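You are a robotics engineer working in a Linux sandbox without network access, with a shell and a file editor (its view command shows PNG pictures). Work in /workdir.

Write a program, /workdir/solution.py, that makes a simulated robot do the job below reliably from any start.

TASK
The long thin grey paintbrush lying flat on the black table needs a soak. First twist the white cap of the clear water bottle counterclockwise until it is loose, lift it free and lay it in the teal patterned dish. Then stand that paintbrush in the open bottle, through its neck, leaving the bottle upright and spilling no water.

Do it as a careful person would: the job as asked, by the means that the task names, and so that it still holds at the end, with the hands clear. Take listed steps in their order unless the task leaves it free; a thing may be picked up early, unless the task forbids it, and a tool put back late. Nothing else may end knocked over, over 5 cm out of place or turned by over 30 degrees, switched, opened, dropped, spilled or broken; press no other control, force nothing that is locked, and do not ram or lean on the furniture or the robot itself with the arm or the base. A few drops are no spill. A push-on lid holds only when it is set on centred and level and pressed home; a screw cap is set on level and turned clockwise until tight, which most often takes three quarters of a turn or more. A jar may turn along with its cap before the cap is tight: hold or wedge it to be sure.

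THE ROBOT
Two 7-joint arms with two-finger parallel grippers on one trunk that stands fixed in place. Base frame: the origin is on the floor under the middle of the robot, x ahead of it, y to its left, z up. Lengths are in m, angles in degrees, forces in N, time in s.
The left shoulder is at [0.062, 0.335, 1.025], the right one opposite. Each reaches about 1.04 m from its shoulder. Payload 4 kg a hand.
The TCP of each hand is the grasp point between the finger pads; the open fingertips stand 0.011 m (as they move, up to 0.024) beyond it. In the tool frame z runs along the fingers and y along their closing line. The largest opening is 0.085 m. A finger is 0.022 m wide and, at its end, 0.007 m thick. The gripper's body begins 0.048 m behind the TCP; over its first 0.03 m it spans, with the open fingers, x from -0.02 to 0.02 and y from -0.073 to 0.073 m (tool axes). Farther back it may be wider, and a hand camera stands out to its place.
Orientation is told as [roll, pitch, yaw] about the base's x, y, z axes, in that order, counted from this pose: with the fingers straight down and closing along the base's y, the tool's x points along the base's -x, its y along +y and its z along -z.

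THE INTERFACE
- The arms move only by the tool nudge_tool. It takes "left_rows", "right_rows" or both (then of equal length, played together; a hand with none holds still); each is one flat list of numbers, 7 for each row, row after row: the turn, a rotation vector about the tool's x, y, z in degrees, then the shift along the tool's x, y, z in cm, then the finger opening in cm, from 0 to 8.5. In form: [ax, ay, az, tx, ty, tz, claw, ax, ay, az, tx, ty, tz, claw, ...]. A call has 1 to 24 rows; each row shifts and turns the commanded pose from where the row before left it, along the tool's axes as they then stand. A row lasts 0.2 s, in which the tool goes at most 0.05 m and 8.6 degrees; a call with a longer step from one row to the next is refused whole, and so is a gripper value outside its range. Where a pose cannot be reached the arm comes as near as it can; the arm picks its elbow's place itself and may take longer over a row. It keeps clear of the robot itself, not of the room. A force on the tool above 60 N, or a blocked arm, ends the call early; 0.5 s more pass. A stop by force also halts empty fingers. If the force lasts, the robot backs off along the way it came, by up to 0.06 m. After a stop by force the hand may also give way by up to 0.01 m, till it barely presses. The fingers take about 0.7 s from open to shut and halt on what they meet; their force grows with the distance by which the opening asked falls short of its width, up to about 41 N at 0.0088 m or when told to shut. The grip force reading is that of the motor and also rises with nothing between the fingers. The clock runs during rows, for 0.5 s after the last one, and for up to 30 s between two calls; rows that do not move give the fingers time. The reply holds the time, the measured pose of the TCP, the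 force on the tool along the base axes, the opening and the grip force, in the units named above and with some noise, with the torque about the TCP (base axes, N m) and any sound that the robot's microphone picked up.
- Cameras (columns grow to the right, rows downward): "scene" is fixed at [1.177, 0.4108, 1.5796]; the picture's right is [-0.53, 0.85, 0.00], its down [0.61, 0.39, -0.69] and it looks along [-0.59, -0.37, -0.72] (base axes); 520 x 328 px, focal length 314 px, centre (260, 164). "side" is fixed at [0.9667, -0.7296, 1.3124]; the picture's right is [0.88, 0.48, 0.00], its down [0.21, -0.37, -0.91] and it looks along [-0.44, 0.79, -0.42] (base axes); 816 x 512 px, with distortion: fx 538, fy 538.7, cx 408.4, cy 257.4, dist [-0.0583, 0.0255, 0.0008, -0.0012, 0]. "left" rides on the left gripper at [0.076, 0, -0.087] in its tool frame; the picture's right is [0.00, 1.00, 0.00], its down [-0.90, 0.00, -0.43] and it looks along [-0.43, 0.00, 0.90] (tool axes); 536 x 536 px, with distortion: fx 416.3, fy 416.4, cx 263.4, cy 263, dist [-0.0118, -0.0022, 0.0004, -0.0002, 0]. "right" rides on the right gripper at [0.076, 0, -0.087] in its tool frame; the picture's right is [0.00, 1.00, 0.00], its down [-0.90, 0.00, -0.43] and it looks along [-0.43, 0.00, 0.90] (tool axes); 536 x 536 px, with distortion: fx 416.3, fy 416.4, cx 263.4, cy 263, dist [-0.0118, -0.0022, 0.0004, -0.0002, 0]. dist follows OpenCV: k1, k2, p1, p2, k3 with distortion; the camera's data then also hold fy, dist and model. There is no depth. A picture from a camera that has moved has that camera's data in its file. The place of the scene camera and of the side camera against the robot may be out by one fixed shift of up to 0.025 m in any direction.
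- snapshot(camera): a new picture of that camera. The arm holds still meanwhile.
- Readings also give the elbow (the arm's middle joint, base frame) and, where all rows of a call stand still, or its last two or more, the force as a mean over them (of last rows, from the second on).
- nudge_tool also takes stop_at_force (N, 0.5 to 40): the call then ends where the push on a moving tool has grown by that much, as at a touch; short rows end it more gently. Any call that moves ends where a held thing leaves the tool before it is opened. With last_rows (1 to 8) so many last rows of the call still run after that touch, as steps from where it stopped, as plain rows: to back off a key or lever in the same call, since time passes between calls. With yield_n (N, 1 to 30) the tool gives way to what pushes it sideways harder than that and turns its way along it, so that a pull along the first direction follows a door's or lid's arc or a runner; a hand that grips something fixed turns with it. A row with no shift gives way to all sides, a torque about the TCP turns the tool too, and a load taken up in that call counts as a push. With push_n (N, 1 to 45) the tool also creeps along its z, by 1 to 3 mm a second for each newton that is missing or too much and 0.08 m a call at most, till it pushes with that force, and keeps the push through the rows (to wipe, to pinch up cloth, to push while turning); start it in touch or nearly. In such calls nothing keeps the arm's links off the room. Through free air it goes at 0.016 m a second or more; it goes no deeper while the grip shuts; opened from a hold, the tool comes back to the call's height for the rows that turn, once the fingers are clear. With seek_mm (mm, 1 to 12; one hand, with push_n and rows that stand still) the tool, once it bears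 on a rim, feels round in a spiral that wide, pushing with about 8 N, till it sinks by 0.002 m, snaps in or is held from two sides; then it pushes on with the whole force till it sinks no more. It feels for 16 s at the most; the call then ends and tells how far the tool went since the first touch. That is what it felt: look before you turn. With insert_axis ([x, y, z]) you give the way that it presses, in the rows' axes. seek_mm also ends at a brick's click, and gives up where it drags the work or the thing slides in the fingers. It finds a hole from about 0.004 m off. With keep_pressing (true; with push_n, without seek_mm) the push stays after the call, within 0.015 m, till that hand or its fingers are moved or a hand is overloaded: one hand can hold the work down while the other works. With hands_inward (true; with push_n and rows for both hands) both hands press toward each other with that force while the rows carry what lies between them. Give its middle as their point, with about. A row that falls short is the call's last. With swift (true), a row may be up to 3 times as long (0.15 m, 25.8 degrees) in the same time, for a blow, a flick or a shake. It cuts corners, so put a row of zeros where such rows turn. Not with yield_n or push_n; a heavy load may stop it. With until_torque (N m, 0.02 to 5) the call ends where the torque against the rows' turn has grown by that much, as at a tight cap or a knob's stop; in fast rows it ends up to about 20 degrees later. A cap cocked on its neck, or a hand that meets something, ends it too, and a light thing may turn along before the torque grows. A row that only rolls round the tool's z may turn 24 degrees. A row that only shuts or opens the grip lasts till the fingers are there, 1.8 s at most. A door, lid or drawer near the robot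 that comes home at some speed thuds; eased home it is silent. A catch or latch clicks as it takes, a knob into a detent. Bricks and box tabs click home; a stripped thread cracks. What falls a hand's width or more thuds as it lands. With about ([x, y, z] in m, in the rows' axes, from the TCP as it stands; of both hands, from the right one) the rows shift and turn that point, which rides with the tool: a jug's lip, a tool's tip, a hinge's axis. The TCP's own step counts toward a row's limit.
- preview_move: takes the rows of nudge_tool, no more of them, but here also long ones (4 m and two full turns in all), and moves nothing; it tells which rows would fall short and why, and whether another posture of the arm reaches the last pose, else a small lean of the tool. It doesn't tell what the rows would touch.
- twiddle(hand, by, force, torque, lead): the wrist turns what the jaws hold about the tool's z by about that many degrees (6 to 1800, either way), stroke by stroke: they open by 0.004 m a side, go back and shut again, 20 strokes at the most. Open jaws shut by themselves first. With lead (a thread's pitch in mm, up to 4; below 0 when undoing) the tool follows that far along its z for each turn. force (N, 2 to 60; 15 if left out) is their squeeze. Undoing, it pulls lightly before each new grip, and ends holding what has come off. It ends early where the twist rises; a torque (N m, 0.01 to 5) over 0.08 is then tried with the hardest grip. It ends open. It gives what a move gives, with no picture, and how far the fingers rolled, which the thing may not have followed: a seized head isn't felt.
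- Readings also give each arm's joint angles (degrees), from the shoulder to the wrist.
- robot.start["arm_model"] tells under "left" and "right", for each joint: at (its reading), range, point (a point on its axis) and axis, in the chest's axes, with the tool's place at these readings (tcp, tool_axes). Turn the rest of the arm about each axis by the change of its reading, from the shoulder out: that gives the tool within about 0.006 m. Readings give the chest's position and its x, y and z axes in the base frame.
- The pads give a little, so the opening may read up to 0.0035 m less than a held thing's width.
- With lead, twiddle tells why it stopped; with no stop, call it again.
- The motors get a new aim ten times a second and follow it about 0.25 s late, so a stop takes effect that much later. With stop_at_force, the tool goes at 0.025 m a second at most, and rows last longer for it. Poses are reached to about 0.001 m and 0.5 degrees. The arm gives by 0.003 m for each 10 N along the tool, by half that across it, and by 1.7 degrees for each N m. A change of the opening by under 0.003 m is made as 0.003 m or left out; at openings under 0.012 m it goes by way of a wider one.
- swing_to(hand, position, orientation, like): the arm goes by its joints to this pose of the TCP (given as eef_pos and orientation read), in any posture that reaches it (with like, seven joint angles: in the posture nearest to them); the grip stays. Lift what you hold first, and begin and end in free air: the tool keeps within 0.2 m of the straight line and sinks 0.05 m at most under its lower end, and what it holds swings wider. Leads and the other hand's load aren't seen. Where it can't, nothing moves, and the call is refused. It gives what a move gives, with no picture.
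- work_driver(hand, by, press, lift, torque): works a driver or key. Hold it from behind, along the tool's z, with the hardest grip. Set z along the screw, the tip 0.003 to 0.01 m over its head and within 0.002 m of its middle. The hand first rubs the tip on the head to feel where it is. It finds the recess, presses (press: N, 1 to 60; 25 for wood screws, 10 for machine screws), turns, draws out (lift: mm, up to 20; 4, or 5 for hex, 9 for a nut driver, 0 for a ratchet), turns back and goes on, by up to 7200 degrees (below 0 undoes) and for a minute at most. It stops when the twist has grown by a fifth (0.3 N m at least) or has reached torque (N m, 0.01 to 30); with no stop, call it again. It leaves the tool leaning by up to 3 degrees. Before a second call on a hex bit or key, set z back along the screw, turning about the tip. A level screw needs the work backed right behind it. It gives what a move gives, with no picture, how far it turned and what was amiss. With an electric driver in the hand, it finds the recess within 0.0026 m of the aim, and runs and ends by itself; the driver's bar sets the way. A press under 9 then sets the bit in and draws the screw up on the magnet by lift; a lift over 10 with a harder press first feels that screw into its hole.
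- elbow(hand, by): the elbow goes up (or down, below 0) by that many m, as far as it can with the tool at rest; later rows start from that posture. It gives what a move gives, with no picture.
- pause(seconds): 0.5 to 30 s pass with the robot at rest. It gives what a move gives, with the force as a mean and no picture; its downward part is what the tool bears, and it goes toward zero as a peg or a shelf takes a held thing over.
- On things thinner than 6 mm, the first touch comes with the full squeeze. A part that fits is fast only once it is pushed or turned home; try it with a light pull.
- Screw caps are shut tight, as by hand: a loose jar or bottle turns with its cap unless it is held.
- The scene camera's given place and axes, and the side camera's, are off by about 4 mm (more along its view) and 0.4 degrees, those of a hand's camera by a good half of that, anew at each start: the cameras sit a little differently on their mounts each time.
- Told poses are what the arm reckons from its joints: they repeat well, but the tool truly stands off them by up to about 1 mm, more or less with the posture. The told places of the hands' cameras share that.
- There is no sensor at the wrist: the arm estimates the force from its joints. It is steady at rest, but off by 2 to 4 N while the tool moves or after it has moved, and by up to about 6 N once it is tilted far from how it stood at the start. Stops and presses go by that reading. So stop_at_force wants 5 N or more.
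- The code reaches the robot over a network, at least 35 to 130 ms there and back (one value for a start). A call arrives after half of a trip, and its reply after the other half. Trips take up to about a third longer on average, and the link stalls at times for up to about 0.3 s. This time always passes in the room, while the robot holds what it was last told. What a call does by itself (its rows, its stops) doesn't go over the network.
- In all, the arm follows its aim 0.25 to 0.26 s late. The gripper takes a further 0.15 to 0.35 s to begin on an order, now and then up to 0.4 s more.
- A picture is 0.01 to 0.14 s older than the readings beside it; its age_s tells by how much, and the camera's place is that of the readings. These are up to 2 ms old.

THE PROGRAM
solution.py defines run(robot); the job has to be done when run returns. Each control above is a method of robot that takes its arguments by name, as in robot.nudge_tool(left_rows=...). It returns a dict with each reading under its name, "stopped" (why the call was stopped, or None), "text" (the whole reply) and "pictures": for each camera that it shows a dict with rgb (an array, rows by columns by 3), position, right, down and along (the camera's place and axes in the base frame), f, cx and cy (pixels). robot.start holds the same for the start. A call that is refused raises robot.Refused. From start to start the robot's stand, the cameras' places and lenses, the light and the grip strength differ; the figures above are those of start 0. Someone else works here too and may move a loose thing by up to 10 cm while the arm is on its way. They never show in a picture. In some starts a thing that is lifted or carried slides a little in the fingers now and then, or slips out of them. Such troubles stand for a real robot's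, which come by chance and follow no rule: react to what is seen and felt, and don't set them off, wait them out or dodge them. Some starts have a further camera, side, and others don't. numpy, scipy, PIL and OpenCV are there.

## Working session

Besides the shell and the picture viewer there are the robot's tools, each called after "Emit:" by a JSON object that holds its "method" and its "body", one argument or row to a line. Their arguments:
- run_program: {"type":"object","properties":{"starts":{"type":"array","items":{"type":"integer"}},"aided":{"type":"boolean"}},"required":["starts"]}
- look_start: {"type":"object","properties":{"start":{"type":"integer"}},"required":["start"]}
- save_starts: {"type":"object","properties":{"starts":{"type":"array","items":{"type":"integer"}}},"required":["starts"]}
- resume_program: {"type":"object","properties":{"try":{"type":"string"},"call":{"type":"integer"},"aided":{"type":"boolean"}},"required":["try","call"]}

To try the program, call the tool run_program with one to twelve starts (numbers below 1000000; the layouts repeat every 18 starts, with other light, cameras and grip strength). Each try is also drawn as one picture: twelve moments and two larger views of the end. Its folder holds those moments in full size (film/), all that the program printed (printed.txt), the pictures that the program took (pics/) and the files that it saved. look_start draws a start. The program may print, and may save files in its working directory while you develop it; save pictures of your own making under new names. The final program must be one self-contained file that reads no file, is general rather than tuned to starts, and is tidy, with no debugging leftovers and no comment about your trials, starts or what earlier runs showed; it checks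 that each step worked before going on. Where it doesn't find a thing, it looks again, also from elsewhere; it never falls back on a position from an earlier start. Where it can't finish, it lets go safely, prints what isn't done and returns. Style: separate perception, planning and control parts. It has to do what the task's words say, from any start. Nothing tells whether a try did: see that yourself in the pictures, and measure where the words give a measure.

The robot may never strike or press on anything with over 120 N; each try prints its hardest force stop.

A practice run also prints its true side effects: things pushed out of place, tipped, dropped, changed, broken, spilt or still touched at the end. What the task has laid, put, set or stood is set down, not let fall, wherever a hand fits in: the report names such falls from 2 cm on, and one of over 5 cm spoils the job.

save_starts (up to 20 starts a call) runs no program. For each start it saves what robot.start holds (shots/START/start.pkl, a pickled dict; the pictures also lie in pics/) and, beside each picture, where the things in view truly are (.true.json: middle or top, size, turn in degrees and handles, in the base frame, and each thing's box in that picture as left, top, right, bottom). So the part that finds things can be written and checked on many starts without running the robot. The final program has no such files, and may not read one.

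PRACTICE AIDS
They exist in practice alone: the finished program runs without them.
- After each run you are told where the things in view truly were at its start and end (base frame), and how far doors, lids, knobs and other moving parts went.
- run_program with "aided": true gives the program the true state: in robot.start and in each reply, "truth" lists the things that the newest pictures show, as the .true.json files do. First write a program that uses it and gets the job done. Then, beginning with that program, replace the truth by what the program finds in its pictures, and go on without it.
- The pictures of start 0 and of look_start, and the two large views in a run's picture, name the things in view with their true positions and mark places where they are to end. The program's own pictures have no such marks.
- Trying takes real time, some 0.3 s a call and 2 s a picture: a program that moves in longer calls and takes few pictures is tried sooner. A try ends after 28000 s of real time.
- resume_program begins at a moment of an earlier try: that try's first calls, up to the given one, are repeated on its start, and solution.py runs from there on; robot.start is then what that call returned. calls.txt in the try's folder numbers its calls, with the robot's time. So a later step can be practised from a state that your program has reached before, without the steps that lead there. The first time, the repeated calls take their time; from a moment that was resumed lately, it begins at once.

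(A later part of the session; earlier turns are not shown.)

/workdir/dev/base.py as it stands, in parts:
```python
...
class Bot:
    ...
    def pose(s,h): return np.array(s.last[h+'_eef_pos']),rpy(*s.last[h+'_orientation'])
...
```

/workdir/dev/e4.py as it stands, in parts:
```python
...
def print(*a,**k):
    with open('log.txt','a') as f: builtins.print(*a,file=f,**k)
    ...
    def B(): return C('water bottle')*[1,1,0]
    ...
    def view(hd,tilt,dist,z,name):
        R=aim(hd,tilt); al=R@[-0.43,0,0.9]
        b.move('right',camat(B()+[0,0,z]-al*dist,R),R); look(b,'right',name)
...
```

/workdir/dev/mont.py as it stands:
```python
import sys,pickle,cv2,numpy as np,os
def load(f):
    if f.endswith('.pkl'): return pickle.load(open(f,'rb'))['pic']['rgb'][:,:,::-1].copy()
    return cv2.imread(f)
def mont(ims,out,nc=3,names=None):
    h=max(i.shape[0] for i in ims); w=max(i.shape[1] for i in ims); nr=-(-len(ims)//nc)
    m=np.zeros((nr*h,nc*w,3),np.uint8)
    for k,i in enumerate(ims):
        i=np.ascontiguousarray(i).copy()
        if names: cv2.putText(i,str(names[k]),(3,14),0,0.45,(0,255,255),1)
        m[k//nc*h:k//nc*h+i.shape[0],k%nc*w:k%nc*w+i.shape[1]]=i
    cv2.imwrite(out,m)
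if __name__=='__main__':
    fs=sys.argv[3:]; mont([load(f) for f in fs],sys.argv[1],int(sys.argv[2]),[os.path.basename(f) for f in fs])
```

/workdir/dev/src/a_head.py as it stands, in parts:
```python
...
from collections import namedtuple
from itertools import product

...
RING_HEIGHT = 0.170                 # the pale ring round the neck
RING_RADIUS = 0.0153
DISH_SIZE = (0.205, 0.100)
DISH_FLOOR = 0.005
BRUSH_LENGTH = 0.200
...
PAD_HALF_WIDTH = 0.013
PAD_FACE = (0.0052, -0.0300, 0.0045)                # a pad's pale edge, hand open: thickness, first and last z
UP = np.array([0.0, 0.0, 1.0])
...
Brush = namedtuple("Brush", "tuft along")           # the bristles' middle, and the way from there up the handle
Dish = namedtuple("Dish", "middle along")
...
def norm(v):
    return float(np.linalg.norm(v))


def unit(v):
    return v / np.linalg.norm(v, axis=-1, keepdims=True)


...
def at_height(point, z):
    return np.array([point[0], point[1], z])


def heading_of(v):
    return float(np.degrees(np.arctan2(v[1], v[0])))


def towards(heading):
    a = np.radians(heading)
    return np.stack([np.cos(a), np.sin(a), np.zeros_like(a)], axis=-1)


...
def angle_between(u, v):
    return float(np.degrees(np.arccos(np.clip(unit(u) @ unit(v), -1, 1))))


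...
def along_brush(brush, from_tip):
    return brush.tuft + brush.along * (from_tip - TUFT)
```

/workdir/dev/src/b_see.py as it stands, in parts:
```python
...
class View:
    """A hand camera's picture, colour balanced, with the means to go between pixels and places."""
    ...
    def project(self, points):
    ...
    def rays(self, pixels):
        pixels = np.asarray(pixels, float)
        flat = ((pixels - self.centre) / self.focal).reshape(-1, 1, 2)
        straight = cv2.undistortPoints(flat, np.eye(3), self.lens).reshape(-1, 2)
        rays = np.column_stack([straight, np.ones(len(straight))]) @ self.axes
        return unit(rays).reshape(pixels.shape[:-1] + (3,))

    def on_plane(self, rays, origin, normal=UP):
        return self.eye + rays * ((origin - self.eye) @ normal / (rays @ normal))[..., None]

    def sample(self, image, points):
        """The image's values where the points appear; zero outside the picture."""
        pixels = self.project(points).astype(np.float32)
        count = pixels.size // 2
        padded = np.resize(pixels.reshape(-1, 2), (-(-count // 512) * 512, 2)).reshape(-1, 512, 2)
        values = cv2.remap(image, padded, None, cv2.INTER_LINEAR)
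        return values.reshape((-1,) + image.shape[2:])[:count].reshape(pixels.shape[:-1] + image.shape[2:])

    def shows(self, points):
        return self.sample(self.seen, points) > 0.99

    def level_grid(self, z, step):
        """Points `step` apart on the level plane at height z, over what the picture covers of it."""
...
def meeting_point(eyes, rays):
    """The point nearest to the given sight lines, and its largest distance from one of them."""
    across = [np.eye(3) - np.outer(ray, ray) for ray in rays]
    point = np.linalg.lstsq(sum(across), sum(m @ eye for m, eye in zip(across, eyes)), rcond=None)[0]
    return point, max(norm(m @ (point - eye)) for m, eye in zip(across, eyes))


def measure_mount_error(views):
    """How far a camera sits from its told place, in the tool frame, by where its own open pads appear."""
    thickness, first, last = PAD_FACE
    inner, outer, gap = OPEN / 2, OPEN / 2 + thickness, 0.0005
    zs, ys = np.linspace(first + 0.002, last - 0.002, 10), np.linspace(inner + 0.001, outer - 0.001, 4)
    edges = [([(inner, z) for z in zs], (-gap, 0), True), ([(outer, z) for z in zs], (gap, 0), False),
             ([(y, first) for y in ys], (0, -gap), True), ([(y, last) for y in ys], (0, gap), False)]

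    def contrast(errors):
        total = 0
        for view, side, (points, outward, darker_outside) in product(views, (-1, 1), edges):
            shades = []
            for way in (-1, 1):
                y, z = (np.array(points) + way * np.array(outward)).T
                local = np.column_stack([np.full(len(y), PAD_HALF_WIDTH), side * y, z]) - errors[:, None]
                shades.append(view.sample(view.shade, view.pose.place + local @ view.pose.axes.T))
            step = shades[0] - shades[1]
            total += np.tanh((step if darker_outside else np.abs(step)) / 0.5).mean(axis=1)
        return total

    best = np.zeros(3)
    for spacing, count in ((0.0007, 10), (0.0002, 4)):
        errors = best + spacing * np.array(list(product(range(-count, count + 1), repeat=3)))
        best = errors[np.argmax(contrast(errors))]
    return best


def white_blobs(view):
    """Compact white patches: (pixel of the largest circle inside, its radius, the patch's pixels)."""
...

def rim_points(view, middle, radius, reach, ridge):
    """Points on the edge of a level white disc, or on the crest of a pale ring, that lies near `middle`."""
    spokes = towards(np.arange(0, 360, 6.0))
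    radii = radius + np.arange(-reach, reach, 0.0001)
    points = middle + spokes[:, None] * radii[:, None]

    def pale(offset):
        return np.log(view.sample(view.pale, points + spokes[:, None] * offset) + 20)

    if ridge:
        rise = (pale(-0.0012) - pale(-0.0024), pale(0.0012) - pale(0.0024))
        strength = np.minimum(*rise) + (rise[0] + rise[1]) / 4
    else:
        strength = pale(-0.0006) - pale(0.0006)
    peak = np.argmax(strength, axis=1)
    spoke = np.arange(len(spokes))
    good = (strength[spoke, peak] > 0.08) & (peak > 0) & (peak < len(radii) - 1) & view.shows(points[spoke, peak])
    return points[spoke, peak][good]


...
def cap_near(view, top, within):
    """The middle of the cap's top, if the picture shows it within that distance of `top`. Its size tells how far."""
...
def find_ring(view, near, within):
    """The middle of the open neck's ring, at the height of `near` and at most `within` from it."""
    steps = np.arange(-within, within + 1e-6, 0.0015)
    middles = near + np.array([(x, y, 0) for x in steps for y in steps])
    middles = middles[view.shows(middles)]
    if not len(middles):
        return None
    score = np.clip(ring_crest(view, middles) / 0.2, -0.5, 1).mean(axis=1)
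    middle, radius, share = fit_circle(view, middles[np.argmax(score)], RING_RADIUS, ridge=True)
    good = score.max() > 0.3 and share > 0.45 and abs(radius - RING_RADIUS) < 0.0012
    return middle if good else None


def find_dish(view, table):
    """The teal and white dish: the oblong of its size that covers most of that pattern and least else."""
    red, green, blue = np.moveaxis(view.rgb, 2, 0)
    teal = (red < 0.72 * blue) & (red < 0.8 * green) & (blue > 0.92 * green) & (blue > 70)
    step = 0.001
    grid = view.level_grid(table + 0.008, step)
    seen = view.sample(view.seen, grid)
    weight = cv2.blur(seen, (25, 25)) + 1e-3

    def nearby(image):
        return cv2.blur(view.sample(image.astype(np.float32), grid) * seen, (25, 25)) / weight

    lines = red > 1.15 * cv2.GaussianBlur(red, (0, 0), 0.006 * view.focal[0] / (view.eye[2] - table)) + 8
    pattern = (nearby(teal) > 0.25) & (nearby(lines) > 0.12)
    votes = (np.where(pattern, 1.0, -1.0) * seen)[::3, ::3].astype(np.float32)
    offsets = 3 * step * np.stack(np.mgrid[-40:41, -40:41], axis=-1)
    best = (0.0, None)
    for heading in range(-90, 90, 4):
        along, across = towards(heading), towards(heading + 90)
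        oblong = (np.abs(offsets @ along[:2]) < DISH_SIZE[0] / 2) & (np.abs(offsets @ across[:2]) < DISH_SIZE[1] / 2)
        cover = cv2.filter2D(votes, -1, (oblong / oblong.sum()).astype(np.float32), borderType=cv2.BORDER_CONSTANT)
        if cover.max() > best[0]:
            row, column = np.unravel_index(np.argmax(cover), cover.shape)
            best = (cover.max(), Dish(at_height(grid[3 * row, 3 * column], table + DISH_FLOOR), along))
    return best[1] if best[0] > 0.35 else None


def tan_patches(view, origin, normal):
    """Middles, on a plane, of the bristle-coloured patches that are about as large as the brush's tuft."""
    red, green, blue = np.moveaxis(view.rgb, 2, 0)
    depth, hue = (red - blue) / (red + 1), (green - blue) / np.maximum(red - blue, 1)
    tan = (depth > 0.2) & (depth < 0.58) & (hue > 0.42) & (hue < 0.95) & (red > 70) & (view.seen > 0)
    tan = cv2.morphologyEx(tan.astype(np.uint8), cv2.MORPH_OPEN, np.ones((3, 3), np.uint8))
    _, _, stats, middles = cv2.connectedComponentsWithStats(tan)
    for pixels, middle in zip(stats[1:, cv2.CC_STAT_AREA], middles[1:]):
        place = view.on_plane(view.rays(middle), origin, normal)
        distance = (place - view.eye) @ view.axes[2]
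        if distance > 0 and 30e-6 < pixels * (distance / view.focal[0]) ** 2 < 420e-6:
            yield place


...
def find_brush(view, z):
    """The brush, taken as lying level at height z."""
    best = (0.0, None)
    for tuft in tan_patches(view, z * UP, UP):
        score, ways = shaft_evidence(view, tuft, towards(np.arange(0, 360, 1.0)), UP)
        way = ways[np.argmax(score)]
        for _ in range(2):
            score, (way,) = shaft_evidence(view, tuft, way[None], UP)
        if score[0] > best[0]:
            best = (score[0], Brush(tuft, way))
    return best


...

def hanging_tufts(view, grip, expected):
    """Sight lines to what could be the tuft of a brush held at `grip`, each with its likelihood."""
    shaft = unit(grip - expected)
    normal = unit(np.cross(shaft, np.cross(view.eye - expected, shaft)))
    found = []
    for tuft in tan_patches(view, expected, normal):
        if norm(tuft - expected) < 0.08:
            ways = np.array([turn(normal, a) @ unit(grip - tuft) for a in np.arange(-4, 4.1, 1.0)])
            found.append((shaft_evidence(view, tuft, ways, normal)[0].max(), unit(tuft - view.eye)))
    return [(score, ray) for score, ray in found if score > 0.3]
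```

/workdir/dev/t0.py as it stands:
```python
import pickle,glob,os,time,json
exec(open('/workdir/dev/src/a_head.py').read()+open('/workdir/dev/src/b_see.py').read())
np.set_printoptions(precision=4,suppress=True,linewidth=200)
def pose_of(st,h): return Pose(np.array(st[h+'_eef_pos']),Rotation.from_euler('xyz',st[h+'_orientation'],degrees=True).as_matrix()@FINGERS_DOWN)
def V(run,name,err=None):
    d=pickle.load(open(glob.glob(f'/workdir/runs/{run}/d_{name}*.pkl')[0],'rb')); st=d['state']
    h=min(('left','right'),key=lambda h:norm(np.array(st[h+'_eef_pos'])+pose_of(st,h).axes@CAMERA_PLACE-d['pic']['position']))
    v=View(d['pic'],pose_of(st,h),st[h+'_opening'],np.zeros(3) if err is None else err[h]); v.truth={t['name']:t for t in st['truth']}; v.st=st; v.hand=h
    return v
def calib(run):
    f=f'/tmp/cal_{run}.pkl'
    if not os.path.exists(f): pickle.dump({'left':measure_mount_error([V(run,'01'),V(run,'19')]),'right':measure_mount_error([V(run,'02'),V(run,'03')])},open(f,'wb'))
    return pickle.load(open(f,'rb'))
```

```bash
cd /workdir/dev; sed -i "s/RING_RADIUS = 0.0153/RING_RADIUS = 0.0156/" src/a_head.py; sed -i "s/good = score.max() > 0.3 and share > 0.45 and abs(radius - RING_RADIUS) < 0.0012/good = score.max() > 0.5 and share > 0.45 and abs(radius - RING_RADIUS) < 0.0015/" src/b_see.py; cat > t2.py <<'E'
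from t0 import *
print(list(V('006_start0','02').truth), list(V('006_start0','15').truth))
for i in range(8):
    run=f'006_start{i}'; o=[]; err=calib(run); D=V(run,'15').truth['patterned dish']['centre']
    for nm in('01','02','03','11','12','15','18'):
        v=V(run,nm,err); d=find_dish(v,0.74); 
        o.append('None |' if d is None else '%s %.0f |'%(((d.middle-D)*1000).round()[:2],heading_of(d.along)))
    print(i,*o)
for i in range(8):
    run=f'006_start{i}'; o=[]; err=calib(run)
    for nm in('01','19','20','02','03','18','15'):
        v=V(run,nm,err); s,b=find_brush(v,0.7455); t=v.truth.get('grey paintbrush')
        if nm in('01','19','20') and t: o.append('%.2f %s %.1f|'%(s,((along_brush(b,0.188)-t['centre']+0.088*towards(t['yaw']))*1000).round(1)[:2],heading_of(-b.along)-t['yaw']))
        else: o.append('%.2f'%s)
    print(i,*o)
E
time python3 t2.py
```

```text
['water bottle', 'grey paintbrush', 'bottle cap', 'filler crumb', 'stencilled serif letter', 'mosaic letter'] ['water bottle', 'grey paintbrush', 'filler crumb', 'bottle cap', 'patterned dish', 'daisy letter', 'flowered mug', 'stencilled serif letter', 'tub lid', 'filler tub', 'jar lid', 'mint paint jar', 'mosaic letter']
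0 None | [-0. -2.] -14 | None | [ 8. -5.] -14 | None | [-4.  1.] -14 | [-3.  1.] -10 |
1 None | [ 2. -3.] -18 | [ 7. -3.] -14 | [ 7. -4.] -14 | [ 7. -5.] -10 | [-6.  1.] -14 | [0. 4.] -14 |
2 None | [6. 3.] -14 | None | [ 8. -4.] -14 | [ 7. -2.] -10 | [-2.  0.] -14 | [-3.  3.] -10 |
3 None | [ 3. -3.] -14 | None | [ 9. -4.] -14 | [ 8. -7.] -10 | [-2. -1.] -14 | [2. 1.] -14 |
4 None | [1. 2.] -14 | [5. 1.] -14 | [ 7. -3.] -14 | [ 8. -2.] -10 | [-1.  1.] -14 | [0. 4.] -14 |
5 None | [0. 1.] -14 | [ 7. -3.] -14 | [ 8. -9.] -14 | [ 6. -6.] -10 | [-3. -1.] -14 | [1. 2.] -14 |
6 None | [ 1. -1.] -14 | [-6.  2.] -14 | [ 9. -5.] -14 | [ 9. -5.] -10 | [-5.  0.] -14 | [ 1. -1.] -10 |
7 None | [5. 3.] -14 | None | [ 8. -0.] -14 | [ 6. -5.] -10 | [-2.  2.] -14 | [1. 5.] -14 |
0 0.91 [-0.2  0.8] 0.0| 0.91 [0.7 0.9] -0.3| 0.95 [0.8 1.5] -0.5| 0.17 0.25 0.26 0.32
1 0.90 [3.4 2.1] -1.0| 0.94 [3.6 1.6] -1.0| 0.97 [4.2 1.8] -1.4| 0.27 0.28 0.29 0.00
2 0.88 [0.3 2.3] -0.2| 0.93 [1.2 1.6] -0.2| 0.96 [1.5 2.3] -0.4| 0.31 0.29 0.32 0.00
3 0.93 [ 3.4 -0.7] -0.3| 0.96 [ 4.2 -0.7] -0.2| 0.98 [ 3.2 -0.3] -0.3| 0.26 0.32 0.15 0.00
4 0.88 [0.7 2.7] -0.1| 0.89 [0.8 1.8] -0.0| 0.96 [1.5 1.8] -0.2| 0.34 0.29 0.36 0.00
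5 0.87 [1.8 3.2] -0.2| 0.94 [2.4 2.7] -0.5| 0.97 [2.4 1.9] -0.4| 0.24 0.29 0.23 0.13
6 0.86 [-0.1  2.4] 0.1| 0.92 [0.4 1.5] 0.2| 0.95 [0.7 1.6] -0.1| 0.25 0.29 0.21 0.00
7 0.92 [4.3 6.8] -0.3| 0.93 [5.7 5.8] -0.4| 0.97 [5.4 4.8] -0.4| 0.39 0.29 0.28 0.14
real	0m35.133s
user	0m31.317s
sys	0m3.665s
```

```bash
cd /workdir/dev; cat > t3.py <<'E'
from t0 import *
from mont import mont
ims=[]
for i in range(8):
    run=f'006_start{i}'
    st=pickle.load(open(f'../shots/{i}/start.pkl','rb'))
    vs=[View(st['pictures']['left'],pose_of(st,'left'),0.085)]+[V(run,n) for n in('01','19','20')]
    print(i,*[(measure_mount_error([v])*1e3).round(1) for v in vs])
    vs=[View(st['pictures']['right'],pose_of(st,'right'),0.085)]+[V(run,n) for n in('02','03','04')]
    print('   R',*[(measure_mount_error([v])*1e3).round(1) for v in vs])
for i in (7,0):
  for n in('01','19'):
    run=f'006_start{i}'; v=V(run,n,calib(run)); im=cv2.resize((v.rgb[:,:,::-1]*1.8).clip(0,255).astype(np.uint8),None,fx=3,fy=3)
    t,f,l=PAD_FACE
    for s in(-1,1):
        P=np.array([(PAD_HALF_WIDTH,s*y,z) for y,z in((0.0425,f),(0.0425+t,f),(0.0425+t,l),(0.0425,l))])
        cv2.polylines(im,[(v.project(v.pose.place+P@v.pose.axes.T)*3+1).astype(np.int32)],True,(0,0,255))
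    ims.append(np.hstack([im[950:1450,:400],im[950:1450,-400:]]))
mont(ims,'/tmp/m.png',2)
E
time python3 t3.py
```

```text
0 [-0.4 -1.6  2.7] [-0.2 -1.2  3. ] [ 0.  -1.4  2.3] [ 3.7 -3.5 -1.1]
   R [-2.8  0.2  1.4] [-1.9  0.7  2.8] [-1.6  1.1  1.2] [-1.7  0.2  2.9]
1 [ 1.1 -0.9  0.8] [ 1.1 -0.9  0.8] [ 0.5 -0.5 -1. ] [ 5.1 -3.5 -4.4]
   R [ 2.5 -0.5 -2.7] [ 3.  -0.2 -2.8] [ 3.4  0.2 -3. ] [ 3.   0.7 -2. ]
2 [-3.  -3.1  0.4] [-3.7 -3.2  1.4] [-4.  -2.3  0.3] [-3.3 -2.3  1.9]
   R [ 0.7  0.5 -6.8] [ 0.7  0.9 -7. ] [ 1.4  0.3 -7.4] [ 1.6  0.9 -7.4]
3 [ 1.1 -0.9  3.1] [ 0.9 -0.9  2.6] [ 1.1 -1.2  2.4] [ 1.6 -1.1  2.6]
   R [ 0.9 -0.2 -4.9] [ 1.9 -0.2 -3.3] [ 2.3  0.  -4.6] [ 1.9  0.  -4.2]
4 [ 1.9  0.7 -1.9] [ 2.1  1.2 -1.8] [ 2.3  0.9 -2.1] [ 1.9  0.9 -2.1]
   R [1.4 0.  0.2] [2.1 0.9 0.6] [2.5 0.9 0.5] [2.3 0.9 0.3]
5 [0.9 0.9 0.5] [-0.2  0.9 -0.1] [ 0.4  0.9 -0.8] [ 0.   0.9 -0.5]
   R [ 1.4 -1.6  0.2] [ 0.9 -1.2  0.5] [ 0.7 -1.2  0.5] [ 1.1 -0.5  0.6]
6 [ 0.7 -2.1  3.8] [ 0.  -1.6  4.2] [-0.3 -1.6  4. ] [ 0.2 -1.6  3.8]
   R [-1.2 -2.1  0.2] [-0.7 -1.4  0.3] [-0.3 -1.6  0.4] [-0.9 -1.2  0.7]
7 [ 1.2  1.4 -0.3] [ 5.1 -0.5 -3.9] [ 1.2  1.6 -0.3] [ 5.2 -0.7 -4. ]
   R [-0.9  2.3 -0.7] [-0.4  3.  -0.5] [-0.2  3.2 -0.5] [ 0.   4.  -0.2]
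real	0m10.769s
user	0m10.795s
sys	0m0.108s
```

View /tmp/m.png

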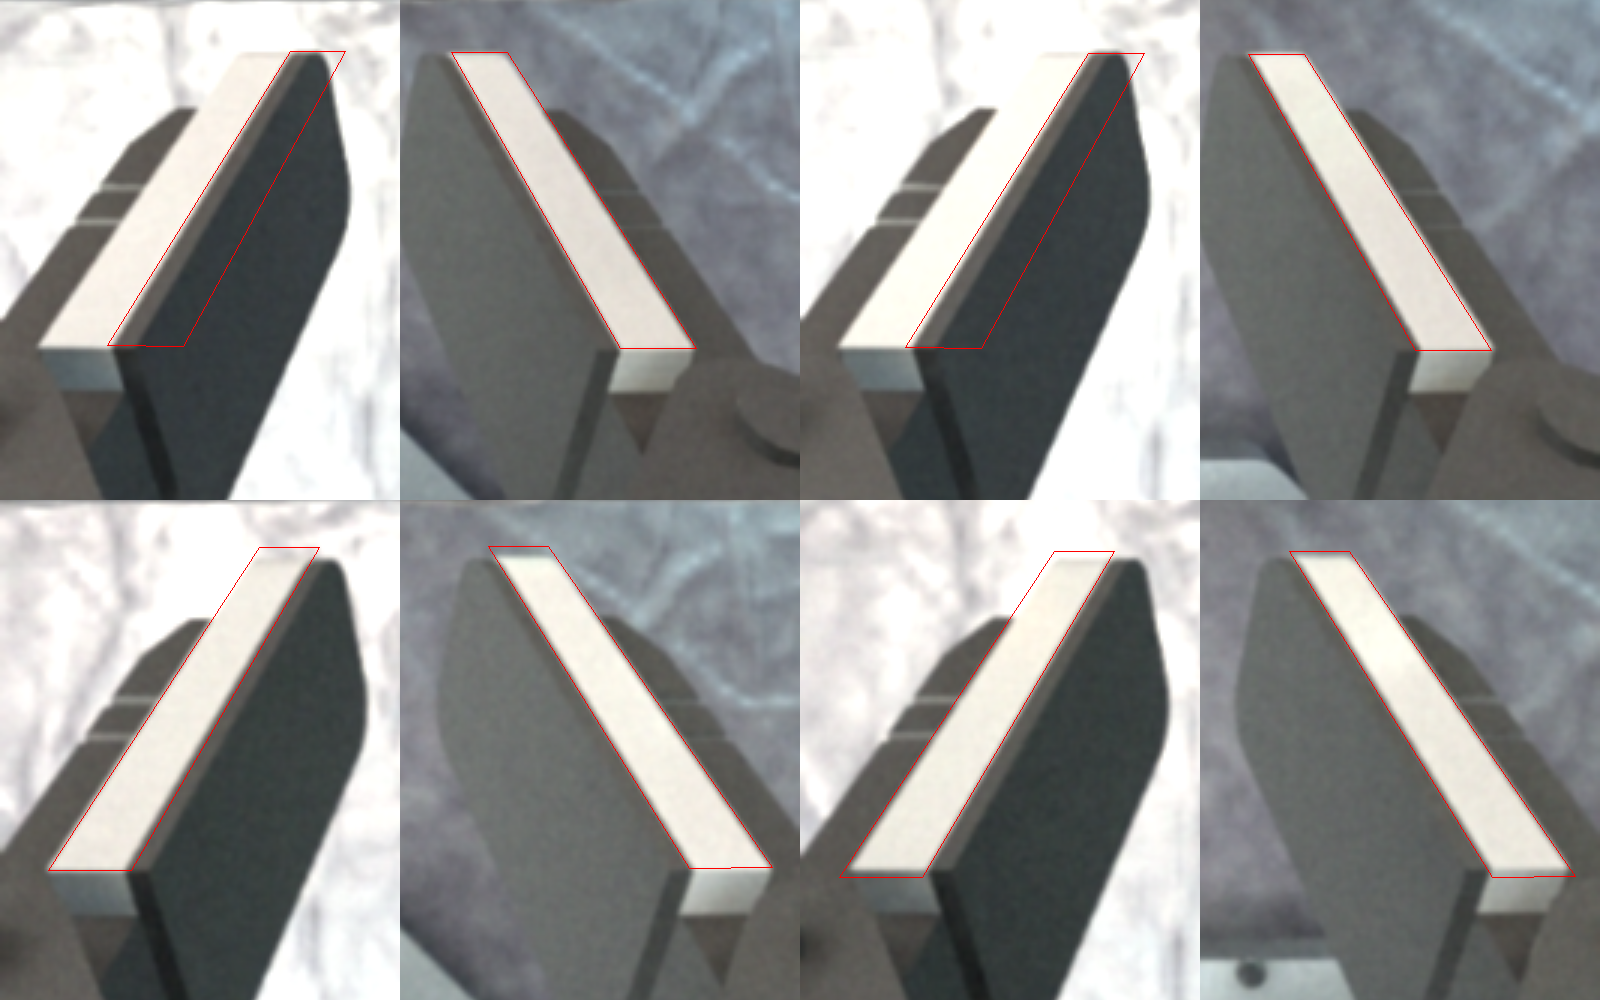

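```bash
cd /workdir/dev; python3 - <<'E'
s=open('src/b_see.py').read()
s=s.replace('''    edges = [([(inner, z) for z in zs], (-gap, 0), True), ([(outer, z) for z in zs], (gap, 0), False),
             ([(y, first) for y in ys], (0, -gap), True), ([(y, last) for y in ys], (0, gap), False)]
''','''    edges = [([(inner, z) for z in zs], (-gap, 0), 2.0), ([(outer, z) for z in zs], (gap, 0), 0.5),
             ([(y, first) for y in ys], (0, -gap), 1.0), ([(y, last) for y in ys], (0, gap), 0.5)]
''').replace("(points, outward, darker_outside)","(points, outward, weight)").replace('''            step = shades[0] - shades[1]
            total += np.tanh((step if darker_outside else np.abs(step)) / 0.5).mean(axis=1)
''','''            total += weight * np.tanh(np.maximum(shades[0] - shades[1], 0) / 0.5).mean(axis=1)
''')
open('src/b_see.py','w').write(s)
E
rm /tmp/cal_*; cat > t3.py <<'E'
from t0 import *
from mont import mont
ims=[]
for i in range(8):
    run=f'006_start{i}'
    st=pickle.load(open(f'../shots/{i}/start.pkl','rb'))
    vs=[View(st['pictures']['left'],pose_of(st,'left'),0.085)]+[V(run,n) for n in('01','19','20')]
    print(i,*[(measure_mount_error([v])*1e3).round(1) for v in vs])
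    err=calib(run); o=[]
    for nm in('19','20'):
        v=V(run,nm,err); s,b=find_brush(v,0.7455); t=v.truth.get('grey paintbrush')
        o.append('%.2f %s %.1f|'%(s,((along_brush(b,0.188)-t['centre']+0.088*towards(t['yaw']))*1000).round(1)[:2],heading_of(-b.along)-t['yaw']))
    v=V(run,'04',err); B=np.array(v.truth['water bottle']['centre']); B[2]=0.953
    print('     ',*o,((cap_near(v,B,0.03)-B)*1e3).round(1))
    v=V(run,'21',err); t=v.truth['grey paintbrush']; u=towards(t['yaw']); c=np.array(t['centre'])
    P=c+u*np.arange(-0.125,0.02,0.00025)[::-1,None,None]+np.cross(u,UP)*np.arange(-0.02,0.02,0.00025)[None,:,None]
    im=v.sample(v.rgb,P); ims.append((255*(im[:,:,::-1]/255)**0.6).clip(0,255).astype(np.uint8))
mont(ims,'/tmp/m.png',8)
E
time python3 t3.py
```

```text
0 [-0.4 -1.6  2.7] [-0.4 -1.   3.2] [ 0.  -1.4  2.1] [ 0.2 -1.1  2.3]
      0.91 [0.5 1. ] -0.3| 0.95 [0.6 0.8] -0.3| [-1.1 -0.2 -1.1]
1 [ 0.9 -0.9 -0.2] [ 0.9 -0.9 -0.2] [ 0.3 -0.5 -0.6] [ 1.4 -0.9 -0.9]
      0.94 [3.4 1.6] -1.0| 0.97 [3.9 1.8] -1.4| [-1.  -0.1  0.5]
2 [-3.  -3.1  0.4] [-3.7 -3.   0.2] [-4.2 -2.3  0.5] [-3.3 -2.3  0.3]
      0.93 [1.  1.6] -0.2| 0.96 [1.3 1.8] -0.3| [-0.7  0.9 -1.7]
3 [ 0.9 -0.9  3.3] [ 0.7 -0.9  3. ] [ 0.9 -1.2  2.6] [ 1.4 -0.9  2.6]
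      0.96 [ 4.  -0.7] -0.2| 0.98 [ 2.9 -0.3] -0.3| [ 0.1 -1.6  1. ]
4 [ 1.9  0.7 -1.9] [ 2.1  1.2 -1.9] [ 2.1  0.9 -1.9] [ 1.7  0.9 -1.9]
      0.89 [0.8 1.8] -0.0| 0.96 [1.5 1.8] -0.2| [-0.6 -0.  -0.2]
5 [ 0.9  0.9 -0.7] [-0.4  0.9 -1.2] [ 0.2  0.9 -1.8] [ 0.   0.9 -1.8]
      0.94 [2.3 2.5] -0.4| 0.97 [2.5 2. ] -0.4| [-1.1  0.2 -0.3]
6 [ 0.7 -2.1  3.8] [ 0.  -1.6  4. ] [-0.5 -1.6  4.2] [ 0.  -1.6  4. ]
      0.92 [0.4 1.3] 0.3| 0.95 [0.8 1.7] -0.1| [-0.6 -0.  -0.5]
7 [ 1.2  1.4 -0.3] [ 1.4  1.7 -0.2] [ 1.2  1.6 -0.3] [ 1.6  1.8 -0.7]
      0.94 [1.8 3.3] -0.3| 0.97 [0.8 2.4] -0.4| [-1.4  1.3 -0.6]
real	0m14.958s
user	0m14.541s
sys	0m0.573s
```

View /tmp/m.png

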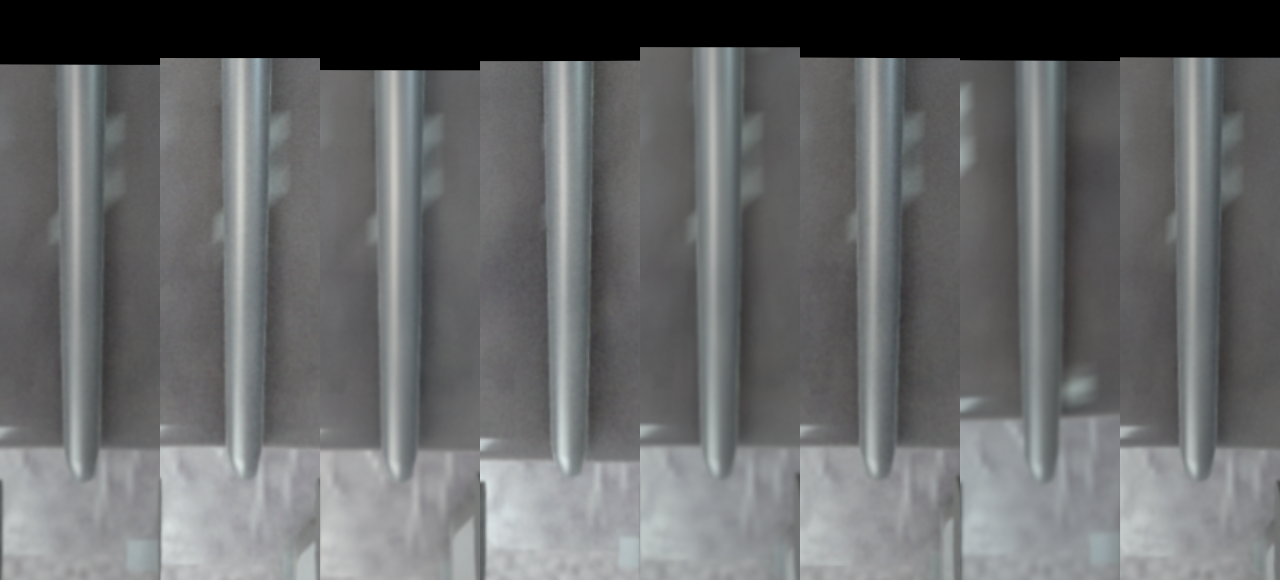

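```bash
cd /workdir/dev; python3 - <<'E'
s=open('src/b_see.py').read()
a=s.index("def hanging_tufts")
s=s[:a]+'''def handle_overrun(view, brush):
    """From a close picture: how far the handle ends beyond where `brush` says; None if it does not lie there."""
    stations, sideways = np.arange(0.13, BRUSH_LENGTH + 0.03, 0.001), np.arange(-32, 33) * 0.0005
    points = along_brush(brush, stations[:, None, None]) + unit(np.cross(UP, brush.along)) * sideways[:, None]
    slope = np.gradient(cv2.GaussianBlur(view.sample(view.shade, points), (0, 0), 1.0), axis=1)
    slope *= view.shows(points)
    usual = np.median(slope[(stations > 0.145) & (stations < 0.185)], axis=0)
    middle = np.argmax(np.convolve(np.abs(usual), np.ones(19), "same"))
    if abs(sideways[middle]) > 0.0055:
        return None
    span = slice(middle - 8, middle + 9)
    likeness = slope[:, span] @ usual[span] / (np.linalg.norm(slope[:, span], axis=1) * norm(usual[span]) + 1e-6)
    overrun = stations[np.argmax(np.cumsum(likeness - 0.45))] + 0.003 - BRUSH_LENGTH
    return overrun if norm(usual[span]) > 0.12 and abs(overrun) < 0.01 else None


'''+s[a:]
open('src/b_see.py','w').write(s)
E
cat > t4.py <<'E'
from t0 import *
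for i in range(8):
    run=f'006_start{i}'; err=calib(run)
    v=V(run,'21',err); t=v.truth['grey paintbrush']; u=towards(t['yaw']); c=np.array(t['centre']); w=np.cross(UP,u); o=[]
    for d in((0,0),(0.004,0.002),(-0.004,-0.003),(0,0.012),(0,-0.02),(0.025,0),(-0.025,0),(0,0.04),(0,-0.05)):
        r=handle_overrun(v,Brush(c+0.09*u+d[0]*u+d[1]*w,-u)); o.append(r if r is None else round(r*1e3,1))
    vs=[V(run,n,err) for n in('27','28')]; lp=pose_of(vs[0].st,'left'); grip=lp.place+lp.axes[:,2]*0.0185; ex=grip+lp.axes[:,0]*0.178
    c=np.array(vs[0].truth['grey paintbrush']['centre']); tt=c+0.09*unit(c-grip)
    H=[hanging_tufts(v,grip,ex) for v in vs]
    print(i,o,[[round(s,2) for s,_ in h] for h in H],[[round(s,2) for s,_ in hanging_tufts(V(run,n,err),pose_of(V(run,n).st,'left').place+lp.axes[:,2]*0.0185,pose_of(V(run,n).st,'left').place+ex-lp.place)] for n in('29','30')],end=' ')
    if all(H):
        p,miss=meeting_point([v.eye for v in vs],[max(h,key=lambda x:x[0])[1] for h in H]); print(((p-tt)*1e3).round(1),round(miss*1e3,1),((p-ex)*1e3).round(1))
    else: print()
E
time python3 t4.py
```

```text
0 [np.float64(1.0), np.float64(5.0), np.float64(-3.0), None, None, None, None, None, None] [[np.float64(0.33)], [np.float64(0.32)]] [[np.float64(0.62)], [np.float64(0.94)]] [-2.9  2.  -1.1] 0.2 [ 0.4 -0.8 -1.4]
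1 [np.float64(-1.0), np.float64(3.0), np.float64(-5.0), None, None, None, None, None, None] [[np.float64(0.66)], [np.float64(0.59), np.float64(0.53)]] [[np.float64(0.66)], [np.float64(0.89)]] [ 0.2  1.2 -1.4] 0.7 [-0.9  3.1 -2.9]
2 [np.float64(0.0), np.float64(4.0), np.float64(-4.0), None, None, None, None, np.float64(1.0), None] [[np.float64(0.66)], [np.float64(0.57), np.float64(0.91)]] [[np.float64(0.51)], [np.float64(0.9)]] [ -7.2   3.2 -11.1] 11.9 [ -6.4   0.  -14. ]
3 [np.float64(-1.0), np.float64(3.0), np.float64(-5.0), None, None, None, None, None, None] [[np.float64(0.66)], [np.float64(0.59), np.float64(0.83)]] [[np.float64(0.66)], [np.float64(0.86)]] [ -9.1  -3.5 -11.6] 11.7 [ -8.8  -3.6 -13. ]
4 [np.float64(0.0), np.float64(4.0), np.float64(-4.0), None, None, None, None, None, None] [[np.float64(0.33)], [np.float64(0.32)]] [[np.float64(0.65)], [np.float64(0.99)]] [-1.3  0.6 -0.9] 0.3 [-2.4  1.9 -0.9]
5 [np.float64(0.0), np.float64(4.0), np.float64(-4.0), None, None, None, None, None, None] [[np.float64(0.33)], [np.float64(0.58), np.float64(0.52)]] [[np.float64(0.65)], [np.float64(0.88)]] [-0.3  2.1 -3.2] 0.0 [-0.5  2.6 -2.2]
6 [np.float64(1.0), np.float64(5.0), np.float64(-3.0), None, None, None, None, None, None] [[np.float64(0.66), np.float64(0.31)], [np.float64(0.61)]] [[np.float64(0.66)], [np.float64(0.99)]] [ 0.7  3.1 -3.2] 0.4 [ 1.2  0.8 -6.3]
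7 [np.float64(0.0), np.float64(4.0), np.float64(-4.0), None, None, None, None, None, None] [[np.float64(0.33)], [np.float64(0.31)]] [[np.float64(0.53)], [np.float64(0.77), np.float64(0.89)]] [-0.5  3.4 -1.6] 0.1 [-1.2  1.2 -1.5]
real	0m5.224s
user	0m5.296s
sys	0m0.107s
```

```bash
cd /workdir; grep -h pull runs/006_start[0-7]/log.txt | cut -c1-110; grep -v -e '^@' runs/006_start1/log.txt | cut -c1-210 | sed -n '8,16p;34,75p'; python3 -c "
import pickle; st=pickle.load(open('shots/0/start.pkl','rb')); print(list(st.keys())); print(st['pictures']['left'].keys())"; grep -h "left the" runs/005_start2/*.txt | head -3
```

```text
pull 1 rise 0.0062 lrise 0.0017 F 0.6 -1.8 -6.5 LF 2.4 4.2 0.0325
pull 2 rise 0.0050 lrise 0.0051 F 0.6 -1.0 -7.1 LF -1.5 4.5 0.032
pull 3 rise 0.0073 lrise -0.0003 F 0.0 -0.1 -0.2 LF -3.2 -1.9 0.0348
pull+ 3 rise 0.0142 lrise -0.0001 F 0.0 -0.1 0.3 LF -3.2 -2.0 0.0348
pull 1 rise 0.0014 lrise 0.0017 F -0.1 0.7 -5.7 LF -0.6 -0.7 0.0328
pull 2 rise 0.0037 lrise 0.0039 F 0.4 0.0 -7.0 LF -2.2 1.1 0.0317
pull 3 rise 0.0071 lrise 0.0002 F -0.3 1.0 0.2 LF -2.1 -0.9 0.0351
pull+ 3 rise 0.0143 lrise 0.0002 F -0.3 1.0 0.4 LF -2.1 -1.0 0.0351
pull 1 rise 0.0040 lrise 0.0041 F -0.6 -1.8 -10.7 LF -1.6 0.8 0.0325
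pull 2 rise 0.0044 lrise 0.0042 F 0.0 -1.2 -9.2 LF -4.2 1.9 0.0316
pull 3 rise 0.0066 lrise 0.0000 F -2.1 1.7 -0.4 LF -2.7 -3.1 0.0339
pull+ 3 rise 0.0137 lrise 0.0000 F -2.1 1.7 -1.7 LF -2.7 -3.2 0.0339
pull 1 rise 0.0037 lrise 0.0040 F -0.9 -4.7 -12.1 LF 5.3 7.1 0.0324
pull 2 rise 0.0031 lrise 0.0033 F -1.1 -3.2 -11.0 LF 5.0 7.0 0.0321
pull 3 rise 0.0066 lrise -0.0002 F -0.9 -0.7 -0.9 LF 4.7 4.5 0.0348
pull+ 3 rise 0.0135 lrise -0.0002 F -0.9 -0.7 -1.6 LF 4.7 4.3 0.0348
pull 1 rise 0.0038 lrise 0.0039 F 1.0 0.7 -9.9 LF 3.9 6.8 0.0329
pull 2 rise 0.0039 lrise 0.0038 F 0.7 0.9 -7.6 LF 2.5 6.5 0.0312
pull 3 rise 0.0066 lrise -0.0001 F 0.7 2.9 -0.2 LF 2.9 3.3 0.034
pull+ 3 rise 0.0134 lrise -0.0001 F 0.7 2.9 1.7 LF 2.9 2.9 0.034
pull 1 rise 0.0050 lrise 0.0048 F 0.5 -4.1 -10.5 LF -2.9 2.0 0.0323
pull 2 rise 0.0040 lrise 0.0039 F 0.6 0.6 -8.9 LF -1.6 2.4 0.0319
pull 3 rise 0.0080 lrise 0.0000 F 0.7 -0.4 -0.9 LF -2.2 -2.1 0.0348
pull+ 3 rise 0.0146 lrise 0.0000 F 0.7 -0.4 -1.2 LF -2.2 -2.3 0.0348
pull 1 rise 0.0033 lrise 0.0032 F 1.5 -3.5 -12.8 LF 8.6 9.7 0.0324
pull 2 rise 0.0030 lrise 0.0032 F 0.6 -1.9 -12.1 LF 7.3 8.6 0.032
pull 3 rise 0.0069 lrise -0.0002 F 2.4 -0.4 -2.2 LF 7.4 7.4 0.0347
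pull+ 3 rise 0.0141 lrise -0.0002 F 2.4 -0.4 -1.6 LF 7.4 7.4 0.0347
pull 1 rise 0.0028 lrise 0.0029 F 2.2 0.5 -8.1 LF 5.5 8.4 0.0324
pull 2 rise 0.0031 lrise 0.0034 F 1.1 2.5 -6.4 LF 5.9 8.9 0.0321
pull 3 rise 0.0066 lrise 0.0000 F 1.1 2.4 -0.2 LF 6.2 6.1 0.0339
pull+ 3 rise 0.0131 lrise -0.0001 F 1.1 2.4 1.7 LF 6.2 6.1 0.0339
pull 2 rise 0.0037 lrise 0.0039 F 0.4 0.0 -7.0 LF -2.2 1.1 0.0317
grip right 5.5 0.0551 0.0 [0.2, -1.0, 0.5] [0.24, 0.04, -0.12] [0.7701, -0.1407, 0.9429] None 67.5
grip right 0 0.0351 40.9 [-1.0, -1.5, 0.0] [0.28, -0.09, -0.08] [0.7705, -0.1405, 0.9437] None 73.5
pull 3 rise 0.0071 lrise 0.0002 F -0.3 1.0 0.2 LF -2.1 -0.9 0.0351
pull+ 3 rise 0.0143 lrise 0.0002 F -0.3 1.0 0.4 LF -2.1 -1.0 0.0351
   held 0.0351 [-0.0015  0.     -0.0063] 1
   held 0.0351 [-0.0021 -0.0004 -0.0056] 0
   held 0.0351 [-0.0018  0.0004 -0.0066] 1
move right [ 0.752 -0.364  0.765] [-0.4 -0.4  6. ] [-12.7, 53.7, -11.1, 88.1, 2.4, 7.7, 13.9] [-1.0, -1.7, 1.0] stopped in row 11 (right hand): the force on the tool changed by as much as was  92.2
['stopped', 'text', 'clock', 'left_eef_pos', 'left_orientation', 'left_force', 'left_wrist_torque', 'left_opening', 'left_grip_force', 'left_joint angles', 'left_elbow', 'right_eef_pos', 'right_orientation', 'right_force', 'right_wrist_torque', 'right_opening', 'right_grip_force', 'right_joint angles', 'right_elbow', 'chest position', 'chest axes', 'pictures', 'arm_model']
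dict_keys(['position', 'right', 'down', 'along', 'f', 'cx', 'cy', 'fy', 'dist', 'model', 'age_s', 'rgb'])
move right [ 0.7115 -0.252   0.97  ] [-0.8  0.5 -0.5] [1.5, 31.5, -7.1, 87.4, 4.6, 29.7, -2.6] [-0.6, 1.0, -0.6] stopped in row 8 (right hand): the held thing left the tool; the commanded pose  59.3
move left [0.6949 0.0132 1.14  ] [ 0.8445 -0.9363  0.    ] [-2.5, 38.5, -13.2, 96.3, -114.3, 58.4, -36.2] [0.6, -7.3, -1.2] stopped in row 5 (left hand): the held thing left the tool; the commanded pose i 105.9
```

```bash
cd /workdir/dev; python3 - <<'E'
s=open('src/b_see.py').read()
a=s.index("def find_dish"); b=s.index("def tan_patches")
s=s[:a]+'''def handle_in_neck(before, after, ring):
    """Whether something dark and as wide as the handle has come to hide a piece of the ring's far side."""
    far_side = ring + RING_RADIUS * towards(heading_of(ring - after.eye) + np.arange(-75, 76, 3.0))
    change = np.log(after.sample(after.pale, far_side) + 20) - np.log(before.sample(before.pale, far_side) + 20)
    change = np.convolve(change - np.percentile(change, 75), np.ones(5) / 5, "valid")
    return change.min() < -0.2


def dish_votes(view, table):
    """A grid on the table, 3 mm apart, and for each point 1 on the dish's pattern, -1 off it and 0 where unseen."""
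    red, green, blue = np.moveaxis(view.rgb, 2, 0)
    teal = (red < 0.72 * blue) & (red < 0.8 * green) & (blue > 0.92 * green) & (blue > 70)
    lines = red > 1.15 * cv2.GaussianBlur(red, (0, 0), 0.006 * view.focal[0] / (view.eye[2] - table)) + 8
    grid = view.level_grid(table + 0.008, 0.001)
    seen = view.sample(view.seen, grid)
    weight = cv2.blur(seen, (25, 25)) + 1e-3

    def nearby(image):
        return cv2.blur(view.sample(image.astype(np.float32), grid) * seen, (25, 25)) / weight

    pattern = (nearby(teal) > 0.25) & (nearby(lines) > 0.12)
    return grid[::3, ::3], (np.where(pattern, 1.0, -1.0) * seen)[::3, ::3].astype(np.float32)


def find_dish(view, table):
    """The teal and white dish: the oblong of its size that covers most of that pattern and least else."""
    grid, votes = dish_votes(view, table)
    offsets = 0.003 * np.stack(np.mgrid[-40:41, -40:41, :1], axis=-1)[:, :, 0]
    best = (0.0, None)
    for heading in range(-90, 90, 4):
        oblong = inside_dish(Dish(np.zeros(3), towards(heading)), offsets) > 0
        cover = cv2.filter2D(votes, -1, (oblong / oblong.sum()).astype(np.float32), borderType=cv2.BORDER_CONSTANT)
        if cover.max() > best[0]:
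            middle = grid[np.unravel_index(np.argmax(cover), cover.shape)]
            best = (cover.max(), Dish(at_height(middle, table + DISH_FLOOR), towards(heading)))
    return best[1] if best[0] > 0.35 else None


def dish_unmoved(view, dish):
    """Whether what shows of the dish, and of the table round it, agrees with where it was last seen."""
    grid, votes = dish_votes(view, dish.middle[2] - DISH_FLOOR)
    depth = inside_dish(dish, grid)
    within, around = votes[depth > 0.012], votes[(depth < -0.018) & (depth > -0.04)]
    return np.sum(within > 0) > 5 * np.sum(within < 0) and np.sum(around < 0) > 10 * np.sum(around > 0)


'''+s[b:]
s=s.replace('''    best = (0.0, None)
    for tuft in tan_patches(view, z * UP, UP):''','''    best = (0.6, None)
    for tuft in tan_patches(view, z * UP, UP):''').replace('''            best = (score[0], Brush(tuft, way))
    return best
''','''            best = (score[0], Brush(tuft, way))
    return best[1]
''')
s=s.replace("return overrun if norm(usual[span]) > 0.12 and abs(overrun) < 0.01 else None","""striped = min(usual[span].max(), -usual[span].min()) > 0.03
    return overrun if striped and abs(overrun) < 0.01 else None""")
a=s.index("def rim_points")
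s=s[:a]+'''def loose_caps(view, table):
    """Whatever could be the cap, standing or lying on the table: its middle and the heading of its longer side."""
    for _, _, pixels in white_blobs(view):
        points = view.on_plane(view.rays(pixels), (table + 0.025) * UP)
        spread, ways = np.linalg.eigh(np.cov(points[:, :2].T))
        width, length = 3.8 * np.sqrt(spread)
        if 0.022 < width < 0.042 and length < 0.058:
            yield points.mean(axis=0), heading_of(ways[:, 1])


'''+s[a:]
s=s.rstrip()+'''


def tuft_in_space(views, grip, expected):
    """Where the held brush's tuft is, from the best pair of pictures that agree on it."""
    sights = [(view.eye, ray, score) for view in views for score, ray in hanging_tufts(view, grip, expected)]
    best = (0.0, None)
    for (eye_a, ray_a, score_a), (eye_b, ray_b, score_b) in combinations(sights, 2):
        if angle_between(ray_a, ray_b) > 20 and norm(eye_a - eye_b) > 0.05:
            tuft, miss = meeting_point([eye_a, eye_b], [ray_a, ray_b])
            if miss < 0.002 and norm(tuft - grip) < BRUSH_LENGTH and score_a + score_b > best[0]:
                best = (score_a + score_b, tuft)
    return best[1]


'''
open('src/b_see.py','w').write(s)
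s=open('src/a_head.py').read()
s=s.replace("from itertools import product","from itertools import combinations, product")
s=s.rstrip()+'''


def inside_dish(dish, points):
    """How far the points lie within the dish's outline, seen from above; below zero outside it."""
    offsets = points - dish.middle
    return np.minimum(DISH_SIZE[0] / 2 - np.abs(offsets @ dish.along),
                      DISH_SIZE[1] / 2 - np.abs(offsets @ np.cross(UP, dish.along)))


'''
open('src/a_head.py','w').write(s)
E
cat > t4.py <<'E'
from t0 import *
st=pickle.load(open(f'../shots/0/start.pkl','rb')); print(st['arm_model']['left']['point'])
for i in range(8):
    run=f'006_start{i}'; err=calib(run)
    v=V(run,'21',err); t=v.truth['grey paintbrush']; u=towards(t['yaw']); c=np.array(t['centre']); w=np.cross(UP,u); o=[]
    for d in((0,0),(0.004,0.002),(-0.004,-0.003),(0,0.012),(0,-0.02),(0.025,0),(-0.025,0),(0,0.04),(0,-0.05)):
        r=handle_overrun(v,Brush(c+0.09*u+d[0]*u+d[1]*w,-u)); o.append(r if r is None else round(float(r)*1e3,1))
    a,b,c=V(run,'29',err),V(run,'34',err),V(run,'28',err); B=np.array(b.truth['water bottle']['centre']); B[2]=0.91
    ring=find_ring(b,B,0.02)
    def ch(before,after):
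        far_side = ring + RING_RADIUS * towards(heading_of(ring - after.eye) + np.arange(-75, 76, 3.0))
        change = np.log(after.sample(after.pale, far_side) + 20) - np.log(before.sample(before.pale, far_side) + 20)
        return np.convolve(change - np.percentile(change, 75), np.ones(5) / 5, "valid").min()
    d=find_dish(V(run,'02',err),0.74); cap=V(run,'15').truth['bottle cap']['centre']
    print(i,o,'%.2f %.2f'%(ch(c,b),ch(c,a)),[[int(dish_unmoved(V(run,n,err),Dish(d.middle+s,d.along))) for s in([0,0,0],[0.01,0.01,0],[0,0.03,0],[-0.06,0,0],[0.07,0,0])] for n in('12','13')],[[((m-cap)*1e3).round()[:2] for m,h in loose_caps(V(run,n,err),0.74)] for n in('15','18','19')])
E
time python3 t4.py
```

```text
[[0.06, 0.33, -0.1284], [0.0624, 0.3348, 0.0], [0.077, 0.3346, 0.21], [0.0854, 0.3233, 0.42], [0.2546, 0.211, 0.4674], [0.3422, 0.1566, 0.4914], [0.3421, 0.1564, 0.324]]
0 [1.0, 5.0, -3.0, None, None, None, None, None, None] -1.35 -0.01 [[0, 0, 0, 0, 0], [0, 0, 0, 0, 0]] [[array([-1.,  1.])], [array([-2., -1.])], []]
1 [-1.0, 3.0, -5.0, None, None, None, None, None, None] -1.32 -0.07 [[0, 0, 0, 0, 0], [0, 1, 0, 0, 0]] [[array([-2.,  0.])], [array([-2., -2.])], []]
2 [0.0, 4.0, -4.0, None, None, None, None, None, None] -1.25 -0.05 [[0, 0, 0, 0, 0], [1, 1, 0, 0, 0]] [[array([-2.,  2.])], [array([-1., -0.])], []]
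3 [-1.0, 3.0, -5.0, None, None, None, None, None, None] -1.29 -0.09 [[0, 0, 0, 0, 0], [1, 1, 0, 0, 0]] [[array([-1., -2.])], [array([-0., -3.])], []]
4 [0.0, 4.0, -4.0, None, None, None, None, None, None] -1.31 -0.04 [[0, 0, 0, 0, 0], [1, 1, 0, 0, 0]] [[array([-1.,  3.])], [array([-1., -1.])], []]
5 [0.0, 4.0, -4.0, None, None, None, None, None, None] -1.48 -0.29 [[0, 0, 0, 0, 0], [0, 1, 0, 0, 0]] [[array([-1., -1.])], [array([-1., -3.])], []]
6 [1.0, 5.0, -3.0, None, None, None, None, None, None] -1.17 -0.08 [[0, 0, 0, 0, 0], [1, 1, 0, 0, 0]] [[array([-1.,  1.])], [array([-0., -2.])], []]Traceback (most recent call last):
  File "/workdir/dev/t4.py", line 15, in <module>
    print(i,o,'%.2f %.2f'%(ch(c,b),ch(c,a)),[[int(dish_unmoved(V(run,n,err),Dish(d.middle+s,d.along))) for s in([0,0,0],[0.01,0.01,0],[0,0.03,0],[-0.06,0,0],[0.07,0,0])] for n in('12','13')],[[((m-cap)*1e3).round()[:2] for m,h in loose_caps(V(run,n,err),0.74)] for n in('15','18','19')])
                           ~~^^^^^
  File "/workdir/dev/t4.py", line 11, in ch
    far_side = ring + RING_RADIUS * towards(heading_of(ring - after.eye) + np.arange(-75, 76, 3.0))
                                                       ~~~~~^~~~~~~~~~~
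TypeError: unsupported operand type(s) for -: 'NoneType' and 'float'

real	0m13.078s
user	0m12.856s
sys	0m0.472s
```

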